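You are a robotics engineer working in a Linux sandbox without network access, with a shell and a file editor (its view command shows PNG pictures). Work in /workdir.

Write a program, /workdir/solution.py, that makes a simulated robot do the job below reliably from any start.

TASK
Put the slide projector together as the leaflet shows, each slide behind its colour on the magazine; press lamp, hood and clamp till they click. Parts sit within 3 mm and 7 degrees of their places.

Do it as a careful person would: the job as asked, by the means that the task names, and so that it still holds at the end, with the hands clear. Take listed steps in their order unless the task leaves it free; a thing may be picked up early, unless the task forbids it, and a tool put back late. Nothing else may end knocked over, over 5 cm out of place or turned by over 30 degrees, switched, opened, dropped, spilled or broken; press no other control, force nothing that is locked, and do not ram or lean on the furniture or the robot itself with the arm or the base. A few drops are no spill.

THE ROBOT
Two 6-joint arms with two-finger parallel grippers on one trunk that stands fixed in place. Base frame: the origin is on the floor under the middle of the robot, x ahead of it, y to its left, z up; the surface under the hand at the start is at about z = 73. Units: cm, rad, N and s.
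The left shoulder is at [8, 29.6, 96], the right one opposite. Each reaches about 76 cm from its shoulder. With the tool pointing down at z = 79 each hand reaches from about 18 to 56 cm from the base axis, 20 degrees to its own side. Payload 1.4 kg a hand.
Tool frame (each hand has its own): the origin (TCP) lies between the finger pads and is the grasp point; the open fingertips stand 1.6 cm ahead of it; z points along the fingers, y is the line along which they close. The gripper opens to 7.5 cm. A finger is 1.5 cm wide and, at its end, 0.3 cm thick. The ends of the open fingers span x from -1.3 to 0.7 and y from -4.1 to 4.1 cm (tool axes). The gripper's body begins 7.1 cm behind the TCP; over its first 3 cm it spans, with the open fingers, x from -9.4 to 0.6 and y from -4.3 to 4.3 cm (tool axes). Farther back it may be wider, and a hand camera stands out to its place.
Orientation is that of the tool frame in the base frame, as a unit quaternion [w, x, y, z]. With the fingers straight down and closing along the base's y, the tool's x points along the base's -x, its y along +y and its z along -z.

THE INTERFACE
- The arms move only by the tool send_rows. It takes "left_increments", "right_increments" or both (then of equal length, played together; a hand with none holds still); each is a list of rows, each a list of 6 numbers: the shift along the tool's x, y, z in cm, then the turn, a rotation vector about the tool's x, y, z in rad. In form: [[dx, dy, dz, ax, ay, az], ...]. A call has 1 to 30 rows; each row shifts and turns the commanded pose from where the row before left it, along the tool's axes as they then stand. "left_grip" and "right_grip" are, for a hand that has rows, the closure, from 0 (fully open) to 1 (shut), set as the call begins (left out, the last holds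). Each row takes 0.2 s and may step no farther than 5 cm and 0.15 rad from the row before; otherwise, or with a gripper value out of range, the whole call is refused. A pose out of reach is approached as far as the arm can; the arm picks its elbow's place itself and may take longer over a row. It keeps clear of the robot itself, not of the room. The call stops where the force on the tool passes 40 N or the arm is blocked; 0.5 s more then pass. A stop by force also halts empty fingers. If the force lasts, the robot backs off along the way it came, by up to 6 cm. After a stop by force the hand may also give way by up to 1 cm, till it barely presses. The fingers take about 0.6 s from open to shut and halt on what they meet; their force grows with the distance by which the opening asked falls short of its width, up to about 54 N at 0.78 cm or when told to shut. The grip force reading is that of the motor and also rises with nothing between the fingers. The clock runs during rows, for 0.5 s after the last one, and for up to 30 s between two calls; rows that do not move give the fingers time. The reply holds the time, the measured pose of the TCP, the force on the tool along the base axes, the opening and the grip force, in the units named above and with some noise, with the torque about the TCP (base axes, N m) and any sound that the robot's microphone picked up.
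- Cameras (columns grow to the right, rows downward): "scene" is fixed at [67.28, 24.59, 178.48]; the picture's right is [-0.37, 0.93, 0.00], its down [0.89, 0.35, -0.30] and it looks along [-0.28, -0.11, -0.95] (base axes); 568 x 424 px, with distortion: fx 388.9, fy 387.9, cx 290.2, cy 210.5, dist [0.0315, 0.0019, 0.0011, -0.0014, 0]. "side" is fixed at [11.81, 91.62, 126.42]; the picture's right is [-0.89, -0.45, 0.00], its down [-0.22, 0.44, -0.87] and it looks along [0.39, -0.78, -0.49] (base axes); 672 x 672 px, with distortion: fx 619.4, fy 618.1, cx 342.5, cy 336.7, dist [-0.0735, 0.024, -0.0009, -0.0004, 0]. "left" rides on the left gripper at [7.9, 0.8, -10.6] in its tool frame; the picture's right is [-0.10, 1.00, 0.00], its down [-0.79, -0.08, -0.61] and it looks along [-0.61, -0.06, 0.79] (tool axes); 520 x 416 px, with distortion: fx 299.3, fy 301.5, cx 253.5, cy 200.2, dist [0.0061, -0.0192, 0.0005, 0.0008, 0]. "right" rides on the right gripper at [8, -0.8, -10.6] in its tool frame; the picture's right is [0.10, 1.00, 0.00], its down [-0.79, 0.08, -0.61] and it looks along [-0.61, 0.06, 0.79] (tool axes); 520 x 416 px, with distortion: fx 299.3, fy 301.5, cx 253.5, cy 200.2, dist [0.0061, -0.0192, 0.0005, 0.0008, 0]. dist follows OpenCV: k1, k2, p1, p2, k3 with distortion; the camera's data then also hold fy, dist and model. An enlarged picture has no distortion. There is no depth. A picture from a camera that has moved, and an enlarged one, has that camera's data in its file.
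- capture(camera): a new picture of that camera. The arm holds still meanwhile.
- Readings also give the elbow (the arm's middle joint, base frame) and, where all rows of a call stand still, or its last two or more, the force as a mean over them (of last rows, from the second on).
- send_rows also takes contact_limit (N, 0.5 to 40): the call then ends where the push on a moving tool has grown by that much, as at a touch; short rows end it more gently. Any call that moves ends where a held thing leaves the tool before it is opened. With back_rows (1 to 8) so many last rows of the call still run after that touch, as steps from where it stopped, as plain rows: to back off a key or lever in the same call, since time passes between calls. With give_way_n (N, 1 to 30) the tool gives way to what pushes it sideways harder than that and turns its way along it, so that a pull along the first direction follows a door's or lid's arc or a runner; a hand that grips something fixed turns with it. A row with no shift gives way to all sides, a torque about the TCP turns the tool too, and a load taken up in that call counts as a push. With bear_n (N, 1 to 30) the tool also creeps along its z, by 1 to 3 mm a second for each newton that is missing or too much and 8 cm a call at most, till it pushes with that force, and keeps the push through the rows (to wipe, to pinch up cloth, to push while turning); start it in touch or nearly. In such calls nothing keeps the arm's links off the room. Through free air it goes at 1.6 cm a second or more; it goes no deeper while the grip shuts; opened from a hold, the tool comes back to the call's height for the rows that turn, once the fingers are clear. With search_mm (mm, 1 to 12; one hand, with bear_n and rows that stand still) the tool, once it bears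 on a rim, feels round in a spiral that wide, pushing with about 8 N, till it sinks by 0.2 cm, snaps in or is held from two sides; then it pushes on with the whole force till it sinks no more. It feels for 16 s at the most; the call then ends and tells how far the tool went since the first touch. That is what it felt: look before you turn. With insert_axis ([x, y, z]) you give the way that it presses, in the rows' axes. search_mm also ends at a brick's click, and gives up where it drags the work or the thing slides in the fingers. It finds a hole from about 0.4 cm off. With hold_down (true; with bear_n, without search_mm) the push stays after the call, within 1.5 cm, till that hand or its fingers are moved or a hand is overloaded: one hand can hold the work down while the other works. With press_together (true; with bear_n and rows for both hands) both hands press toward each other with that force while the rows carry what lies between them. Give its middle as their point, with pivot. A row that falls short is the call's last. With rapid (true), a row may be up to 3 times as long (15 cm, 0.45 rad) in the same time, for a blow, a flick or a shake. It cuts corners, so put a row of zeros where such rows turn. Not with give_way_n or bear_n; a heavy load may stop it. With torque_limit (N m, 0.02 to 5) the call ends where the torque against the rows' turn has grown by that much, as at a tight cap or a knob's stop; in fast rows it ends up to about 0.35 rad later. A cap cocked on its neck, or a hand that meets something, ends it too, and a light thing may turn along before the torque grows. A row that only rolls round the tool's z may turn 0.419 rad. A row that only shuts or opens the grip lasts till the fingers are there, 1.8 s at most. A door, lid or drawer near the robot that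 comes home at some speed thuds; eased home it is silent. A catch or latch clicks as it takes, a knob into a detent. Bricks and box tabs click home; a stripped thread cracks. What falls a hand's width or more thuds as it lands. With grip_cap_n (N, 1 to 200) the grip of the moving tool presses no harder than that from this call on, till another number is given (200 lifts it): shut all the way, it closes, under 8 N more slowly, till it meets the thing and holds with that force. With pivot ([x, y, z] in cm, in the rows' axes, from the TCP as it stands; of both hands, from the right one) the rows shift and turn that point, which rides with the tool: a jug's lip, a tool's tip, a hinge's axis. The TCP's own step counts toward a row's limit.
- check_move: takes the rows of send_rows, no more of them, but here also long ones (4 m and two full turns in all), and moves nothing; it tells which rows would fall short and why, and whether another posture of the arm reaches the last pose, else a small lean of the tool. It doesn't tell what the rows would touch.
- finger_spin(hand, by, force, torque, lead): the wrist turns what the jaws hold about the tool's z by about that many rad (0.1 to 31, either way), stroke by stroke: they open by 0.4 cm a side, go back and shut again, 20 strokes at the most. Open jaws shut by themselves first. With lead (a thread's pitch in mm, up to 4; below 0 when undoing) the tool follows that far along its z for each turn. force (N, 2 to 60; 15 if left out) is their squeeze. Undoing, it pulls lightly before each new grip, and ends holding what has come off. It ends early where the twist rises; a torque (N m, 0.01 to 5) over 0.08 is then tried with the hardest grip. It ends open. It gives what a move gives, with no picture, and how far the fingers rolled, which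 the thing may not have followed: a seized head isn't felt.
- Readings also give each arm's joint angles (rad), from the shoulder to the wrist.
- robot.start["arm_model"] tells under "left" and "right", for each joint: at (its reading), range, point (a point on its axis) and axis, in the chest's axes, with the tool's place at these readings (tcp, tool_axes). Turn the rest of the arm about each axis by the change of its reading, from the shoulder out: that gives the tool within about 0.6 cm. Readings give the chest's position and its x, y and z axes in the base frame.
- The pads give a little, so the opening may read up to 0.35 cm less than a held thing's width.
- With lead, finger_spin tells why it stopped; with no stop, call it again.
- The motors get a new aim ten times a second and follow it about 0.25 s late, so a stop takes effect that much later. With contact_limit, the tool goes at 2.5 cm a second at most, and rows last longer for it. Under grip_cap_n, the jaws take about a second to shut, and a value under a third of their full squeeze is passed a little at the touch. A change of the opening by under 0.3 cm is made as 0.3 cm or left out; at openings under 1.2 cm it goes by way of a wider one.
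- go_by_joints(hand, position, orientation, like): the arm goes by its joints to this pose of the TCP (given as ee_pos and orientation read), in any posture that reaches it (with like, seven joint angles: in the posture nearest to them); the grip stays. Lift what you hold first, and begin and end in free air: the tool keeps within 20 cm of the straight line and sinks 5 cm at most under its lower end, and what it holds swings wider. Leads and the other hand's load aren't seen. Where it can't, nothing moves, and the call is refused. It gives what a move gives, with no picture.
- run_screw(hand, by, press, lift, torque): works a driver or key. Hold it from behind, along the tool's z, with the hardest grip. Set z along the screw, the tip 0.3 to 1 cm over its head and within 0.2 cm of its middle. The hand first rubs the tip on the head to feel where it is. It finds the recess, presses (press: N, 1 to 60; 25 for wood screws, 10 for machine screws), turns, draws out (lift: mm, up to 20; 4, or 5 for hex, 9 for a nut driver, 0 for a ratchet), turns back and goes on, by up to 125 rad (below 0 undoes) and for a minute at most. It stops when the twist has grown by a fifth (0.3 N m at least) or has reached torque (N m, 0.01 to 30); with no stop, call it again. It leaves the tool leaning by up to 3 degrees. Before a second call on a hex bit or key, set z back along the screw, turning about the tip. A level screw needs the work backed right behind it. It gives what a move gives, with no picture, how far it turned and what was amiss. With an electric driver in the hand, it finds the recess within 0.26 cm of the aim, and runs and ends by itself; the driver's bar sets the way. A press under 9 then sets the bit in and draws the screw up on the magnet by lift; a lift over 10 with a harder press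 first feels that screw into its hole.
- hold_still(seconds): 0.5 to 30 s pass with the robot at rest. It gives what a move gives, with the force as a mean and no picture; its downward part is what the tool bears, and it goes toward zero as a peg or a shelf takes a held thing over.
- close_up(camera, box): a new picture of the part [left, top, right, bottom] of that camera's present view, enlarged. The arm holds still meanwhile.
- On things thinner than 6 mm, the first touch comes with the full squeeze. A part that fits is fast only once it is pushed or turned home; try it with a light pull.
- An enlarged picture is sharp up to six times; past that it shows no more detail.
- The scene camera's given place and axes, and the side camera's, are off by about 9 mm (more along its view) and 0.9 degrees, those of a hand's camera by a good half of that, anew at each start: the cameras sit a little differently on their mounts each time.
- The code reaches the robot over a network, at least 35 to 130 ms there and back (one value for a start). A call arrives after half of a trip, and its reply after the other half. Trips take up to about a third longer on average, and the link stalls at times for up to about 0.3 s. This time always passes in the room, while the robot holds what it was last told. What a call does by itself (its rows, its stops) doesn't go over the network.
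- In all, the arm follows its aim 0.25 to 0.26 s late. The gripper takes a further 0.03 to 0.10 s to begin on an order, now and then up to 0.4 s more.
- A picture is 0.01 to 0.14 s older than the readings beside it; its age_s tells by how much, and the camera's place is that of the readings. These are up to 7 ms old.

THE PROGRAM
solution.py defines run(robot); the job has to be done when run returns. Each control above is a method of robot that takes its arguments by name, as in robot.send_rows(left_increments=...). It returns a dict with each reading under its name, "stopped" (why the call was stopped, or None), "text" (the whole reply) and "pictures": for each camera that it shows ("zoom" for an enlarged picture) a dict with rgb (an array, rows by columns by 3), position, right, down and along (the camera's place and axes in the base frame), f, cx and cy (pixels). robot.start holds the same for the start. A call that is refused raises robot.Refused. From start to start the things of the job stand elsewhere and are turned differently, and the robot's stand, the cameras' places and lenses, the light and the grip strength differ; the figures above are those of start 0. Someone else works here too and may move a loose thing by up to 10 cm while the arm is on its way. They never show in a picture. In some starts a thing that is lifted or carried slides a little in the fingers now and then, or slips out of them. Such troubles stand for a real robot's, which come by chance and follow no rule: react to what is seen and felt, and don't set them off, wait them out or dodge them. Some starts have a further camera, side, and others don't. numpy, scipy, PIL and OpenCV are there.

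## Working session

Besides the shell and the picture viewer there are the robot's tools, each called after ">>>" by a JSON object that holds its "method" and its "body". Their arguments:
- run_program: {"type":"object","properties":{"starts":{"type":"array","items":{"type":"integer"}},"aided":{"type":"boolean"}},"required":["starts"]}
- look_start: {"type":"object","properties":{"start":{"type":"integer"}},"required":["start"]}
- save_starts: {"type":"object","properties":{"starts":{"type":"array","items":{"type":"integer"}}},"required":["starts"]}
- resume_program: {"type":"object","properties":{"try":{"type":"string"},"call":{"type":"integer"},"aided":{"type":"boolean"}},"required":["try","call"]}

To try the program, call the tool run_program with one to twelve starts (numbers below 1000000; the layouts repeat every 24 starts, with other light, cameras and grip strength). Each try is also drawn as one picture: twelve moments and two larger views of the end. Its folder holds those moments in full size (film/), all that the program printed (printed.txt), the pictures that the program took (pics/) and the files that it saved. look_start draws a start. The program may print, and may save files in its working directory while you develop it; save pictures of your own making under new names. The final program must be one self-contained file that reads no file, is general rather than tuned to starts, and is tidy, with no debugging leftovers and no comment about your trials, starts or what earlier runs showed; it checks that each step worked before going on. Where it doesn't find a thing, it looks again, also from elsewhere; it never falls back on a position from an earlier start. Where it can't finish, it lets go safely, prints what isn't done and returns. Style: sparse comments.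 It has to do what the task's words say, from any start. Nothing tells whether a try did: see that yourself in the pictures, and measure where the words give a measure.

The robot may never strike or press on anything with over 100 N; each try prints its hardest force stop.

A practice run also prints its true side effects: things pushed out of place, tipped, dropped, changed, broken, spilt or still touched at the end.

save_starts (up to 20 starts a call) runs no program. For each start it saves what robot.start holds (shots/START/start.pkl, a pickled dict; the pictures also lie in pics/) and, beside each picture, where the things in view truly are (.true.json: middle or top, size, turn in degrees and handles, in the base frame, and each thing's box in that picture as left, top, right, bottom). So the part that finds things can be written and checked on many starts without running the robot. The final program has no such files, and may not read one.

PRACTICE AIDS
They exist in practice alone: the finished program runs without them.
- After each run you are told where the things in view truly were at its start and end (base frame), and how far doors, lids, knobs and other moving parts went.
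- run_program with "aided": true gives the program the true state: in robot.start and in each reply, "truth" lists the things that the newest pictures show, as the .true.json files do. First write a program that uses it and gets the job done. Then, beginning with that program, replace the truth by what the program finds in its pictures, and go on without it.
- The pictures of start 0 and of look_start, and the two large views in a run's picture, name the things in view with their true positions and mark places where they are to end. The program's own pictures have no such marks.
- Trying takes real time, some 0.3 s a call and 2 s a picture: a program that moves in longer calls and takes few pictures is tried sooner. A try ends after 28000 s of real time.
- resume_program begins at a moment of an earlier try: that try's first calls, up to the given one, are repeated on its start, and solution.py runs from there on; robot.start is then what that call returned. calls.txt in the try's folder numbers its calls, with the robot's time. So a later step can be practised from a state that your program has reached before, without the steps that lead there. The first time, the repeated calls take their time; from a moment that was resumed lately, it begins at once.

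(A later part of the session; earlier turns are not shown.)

View /workdir/v/a.png

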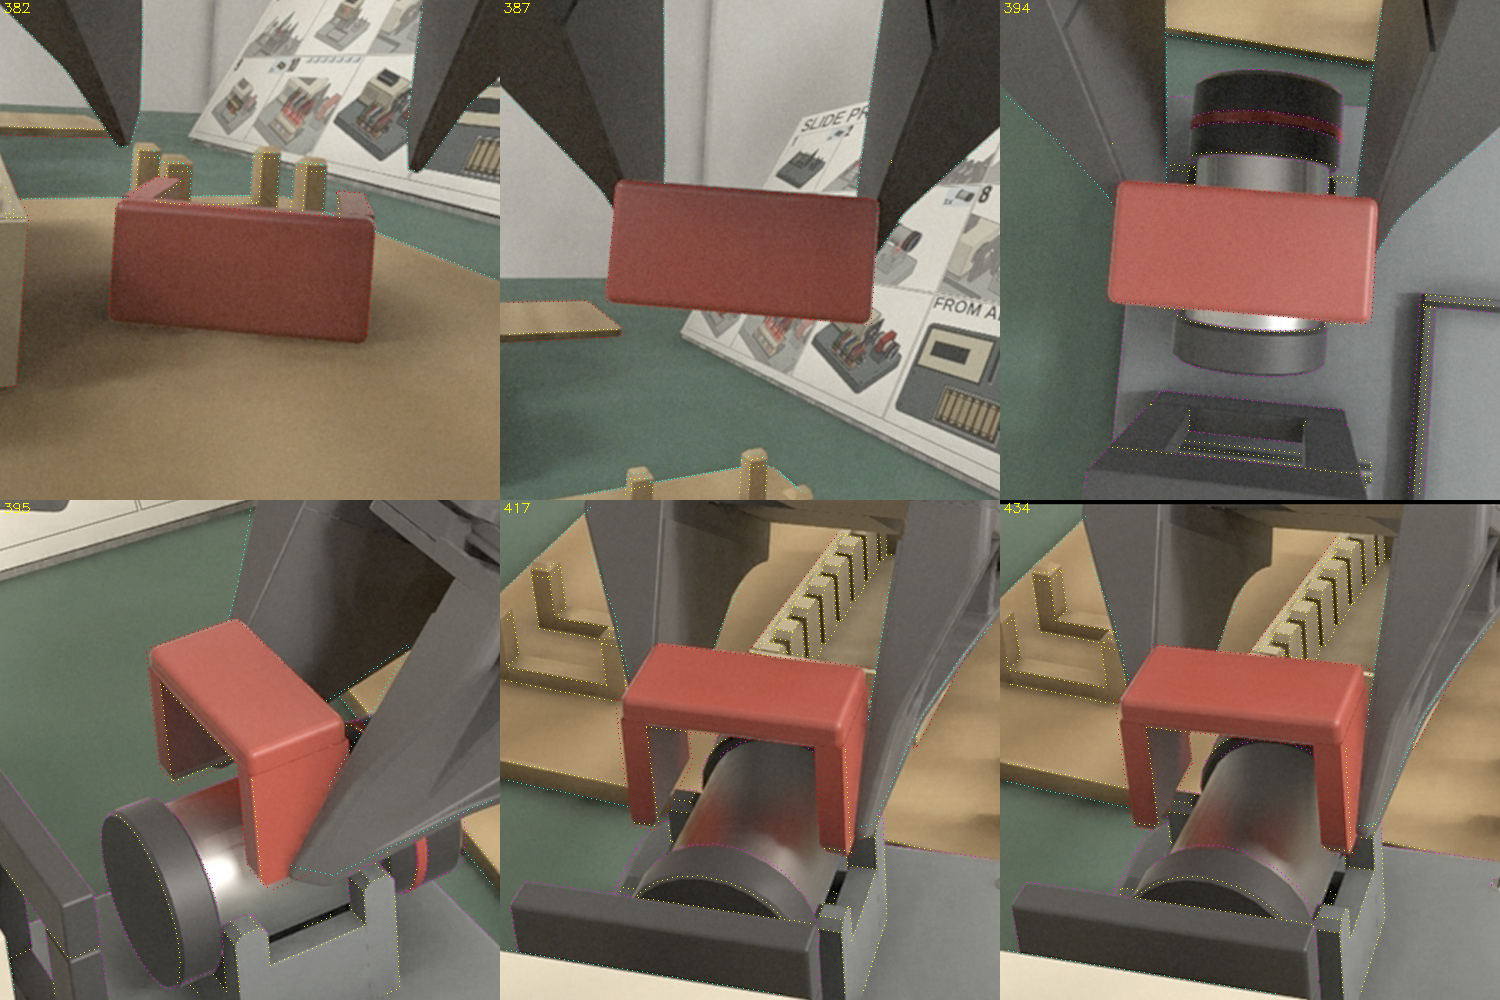

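```bash
cd /workdir && export OMP_NUM_THREADS=1 OPENBLAS_NUM_THREADS=1; grep -n "CRADLE_X" src/models.py | cut -c1-240; grep -n "^def cradle" -A8 src/models.py | cut -c1-200; cat all24.sh; cat t4.py | head -40; time bash all24.sh t4.py > v/t4_before.txt; cut -c1-200 v/t4_before.txt | head -5
```

```text
16:SOCKET_X, HOOD_X, GATE_X, CRADLE_X, WELL = -8.1, -5.7, 2.6, 8.4, (1.0, -4.8)
55:    out += cradle(CRADLE_X, y, DECK, 4.4, 6.5, 'deck')
56:    out += [box(CRADLE_X - 1.28, CRADLE_X + 1.28, y + s * 1.96, y + s * 2.71, DECK, 5.3, 'deck') for s in SIGNS]
32:def cradle(x, y, foot, bed, top, paint):
33-    out = [box(x + t * 1.28, x + t * 2.11, y - 1.96, y + 1.96, foot, bed, paint) for t in SIGNS]
34-    return out + [bevelled(x + t * 1.28, x + t * 2.11, y + s * 1.96, y + s * 2.71, foot, top, 0.22, (0.19, 0.19, 0.17, 0), paint)
35-                  for s in SIGNS for t in SIGNS]
36-
37-
38-def fence(x, y, a, b, top, paint):
39-    out = [bevelled(x + s * a, x + s * (a + 0.4), y - b - 0.4, y + b + 0.4, DECK, top, 0.24, (0.22, 0, 0, 0), paint) for s in SIGNS]
40-    return out + [bevelled(x - a, x + a, y + s * b, y + s * (b + 0.4), DECK, top, 0.24, (0, 0, 0.22, 0), paint) for s in SIGNS]
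export OMP_NUM_THREADS=1 OPENBLAS_NUM_THREADS=1
python $1 $(seq 0 11) > v/o1.txt 2>&1 & python $1 $(seq 12 23) > v/o2.txt 2>&1; wait; cat v/o1.txt v/o2.txt
from lib import *
import time
def world_of(s):
    D,out=pickle.load(open(f'v/det{s}.pkl','rb')); W=World(startof(s)); W.outline=out
    for n,T in D.items(): W.put(n,T,spread(.1,1))
    for n in ('mirror','filter',*LABELS): W[n].parent=Place(np.eye(4))
    return W
def seats(W):
    P=W['projector'].pose; M=P@shift(*WELL,DECK)
    return [(n,P@s.pose,s.stops) for n,s in SEATS.items()]+[(c,M@shift(1.5*(k-3),0,2.875),(2.7,)) for k,c in enumerate(LABELS)]
def runplan(W,only=None):
    line=''; tot=0
    for n,G,stops in seats(W):
        t=W[n]; goal=Station(t.kind,[G@S for S in ALIKE[t.kind]],DROP_GAP,stops=stops)
        if n in LABELS[1:-1] or (only and n not in only): t.local=G; continue
        m=plan_pick(W,t,goal,0)
        if not np.isfinite(m.cost):
            new=lambda: Station(t.kind,[dict((a,b) for a,b,_ in seats(W))[n]@S for S in ALIKE[t.kind]],DROP_GAP,stops=stops)
            step=plan_pull(W,[],lambda: plan_pick(W,t,new(),0).cost)
            if step is not None: W['projector'].local=raised(W['projector'].local,step); goal=new(); m=plan_pick(W,t,goal,0); line+=f' pull{step[:2]}'
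        for _ in range(3):
            if isinstance(m,Stroke): line+=f' drag{m.force:.0f}N{np.linalg.norm(m.way[-1]):.0f}cm/{np.degrees(np.arccos(-m.first.tool(m.a,0)[0][2,2])):.0f}/{m.cost:.1f}'; t.local=m.second.pose; m=plan_pick(W,t,goal,0)
        tot+=min(m.cost,20)
        if isinstance(m,Stroke): line+=' STILL'
        elif np.isfinite(m.cost):
            k=m.first.best[m.a,m.g]
            if m.cost>3 or line[-20:].count('drag') or m.second is not goal: line+=f" {n[:4]}{'' if m.second is goal else '*'}{'~' if m.first.skews[k] else '!' if m.first.extra[k] else ''}{m.cost:.1f}"
        else: line+=f" {n[:4].upper()}:"+('s' if not np.isfinite(m.first.cost.min()) else '')+('g' if not np.isfinite(goal.cost.min()) else '')
        t.local=G
    return line,tot
if __name__=='__main__':
  for s in map(int,sys.argv[1:]):
        t0=time.time(); W=world_of(s); P=W['projector']
        X=float(os.environ.get('X',99)); edge=W.outline[:,0].min()
        d=0*max(X-P.local[0,3], edge+1-apply(P.pose,P.model.points)[:,0].min())
        P.local=shift(min(d,0),0,0)@P.local
        step=plan_pull(W,[],lambda: 0); txt=''
        if step is not None:
            h=plan_haul(W,step,0); txt=f"pull {step[:2]} {'LR'[h.a]} w={h.first.grasps.widths[h.g]} c={h.cost:.1f} tilt={np.degrees(np.arccos(-h.first.tool(h.a,h.g)[0][2,2])):.0f} |"
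            if np.isfinite(h.cost): P.local=raised(P.local,step)
0 x=40 pull [-11.   0.] L w=0.8 c=0.3 tilt=22 |  lamp*!5.4 clam*3.8 8s
1 x=40 pull [-9.  0.] L w=0.8 c=0.3 tilt=23 |  clam*7.6 7s
2 x=47   lamp*!3.7 4s
3 x=41 pull [-9.  2.] L w=0.8 c=0.3 tilt=23 |  lamp*!4.4 clam*8.8 6s
4 x=46 pull [-8. -2.] L w=0.8 c=0.6 tilt=38 |  lamp*!4.4 hood3.5 clam*11.7 7s
real	1m20.535s
user	2m27.790s
sys	0m1.955s
```

```bash
cd /workdir && ls && wc -l src/*.py
```

```text
all24.sh
b1.py
b2.py
b3.py
ba.py
brief.sh
build.py
build.sh
cams.pkl
chk.py
col.py
dev.py
e1.py
e2.py
e3.py
e4.py
e5.py
e6.py
e7.py
e9.py
ed.py
exp_head.py
fk1.py
fk2.py
layout.txt
lib.py
m_clamp.py
m_fing.py
m_hood.py
m_lamp.py
m_parts.py
m_proj.py
m_tray.py
m_win.py
maps.py
mb.py
mont.py
ok.py
ov.py
p.py
p1.py
p2.py
parts1.pkl
pics
proj1.pkl
r1.py
replay.py
resume.py
runs
shots
solution.py
src
src_039
src_040
src_041
src_v1
start0
stockov.py
t1.py
t10.py
t11.py
t12.py
t13.py
t14.py
t15.py
t16.py
t17.py
t18.py
t19.py
t2.py
t20.py
t21.py
t22.py
t23.py
t24.py
t25.py
t26.py
t27.py
t28.py
t29.py
t3.py
t30.py
t31.py
t32.py
t33.py
t34.py
t35.py
t36.py
t37.py
t38.py
t39.py
t4.py
t40.py
t41.py
t42.py
t43.py
t44.py
t45.py
t5.py
t6.py
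t7.py
t8.py
t9.py
tr.sh
tt.sh
v
vstate.py
x.py
zoomov.py
   348 src/act.py
   117 src/debug.py
    74 src/exp_base.py
   153 src/find.py
   526 src/job.py
   121 src/kin.py
   131 src/models.py
   148 src/models_param.py
   530 src/plan.py
   259 src/see.py
   158 src/shape.py
   394 src/world.py
  2959 total
```

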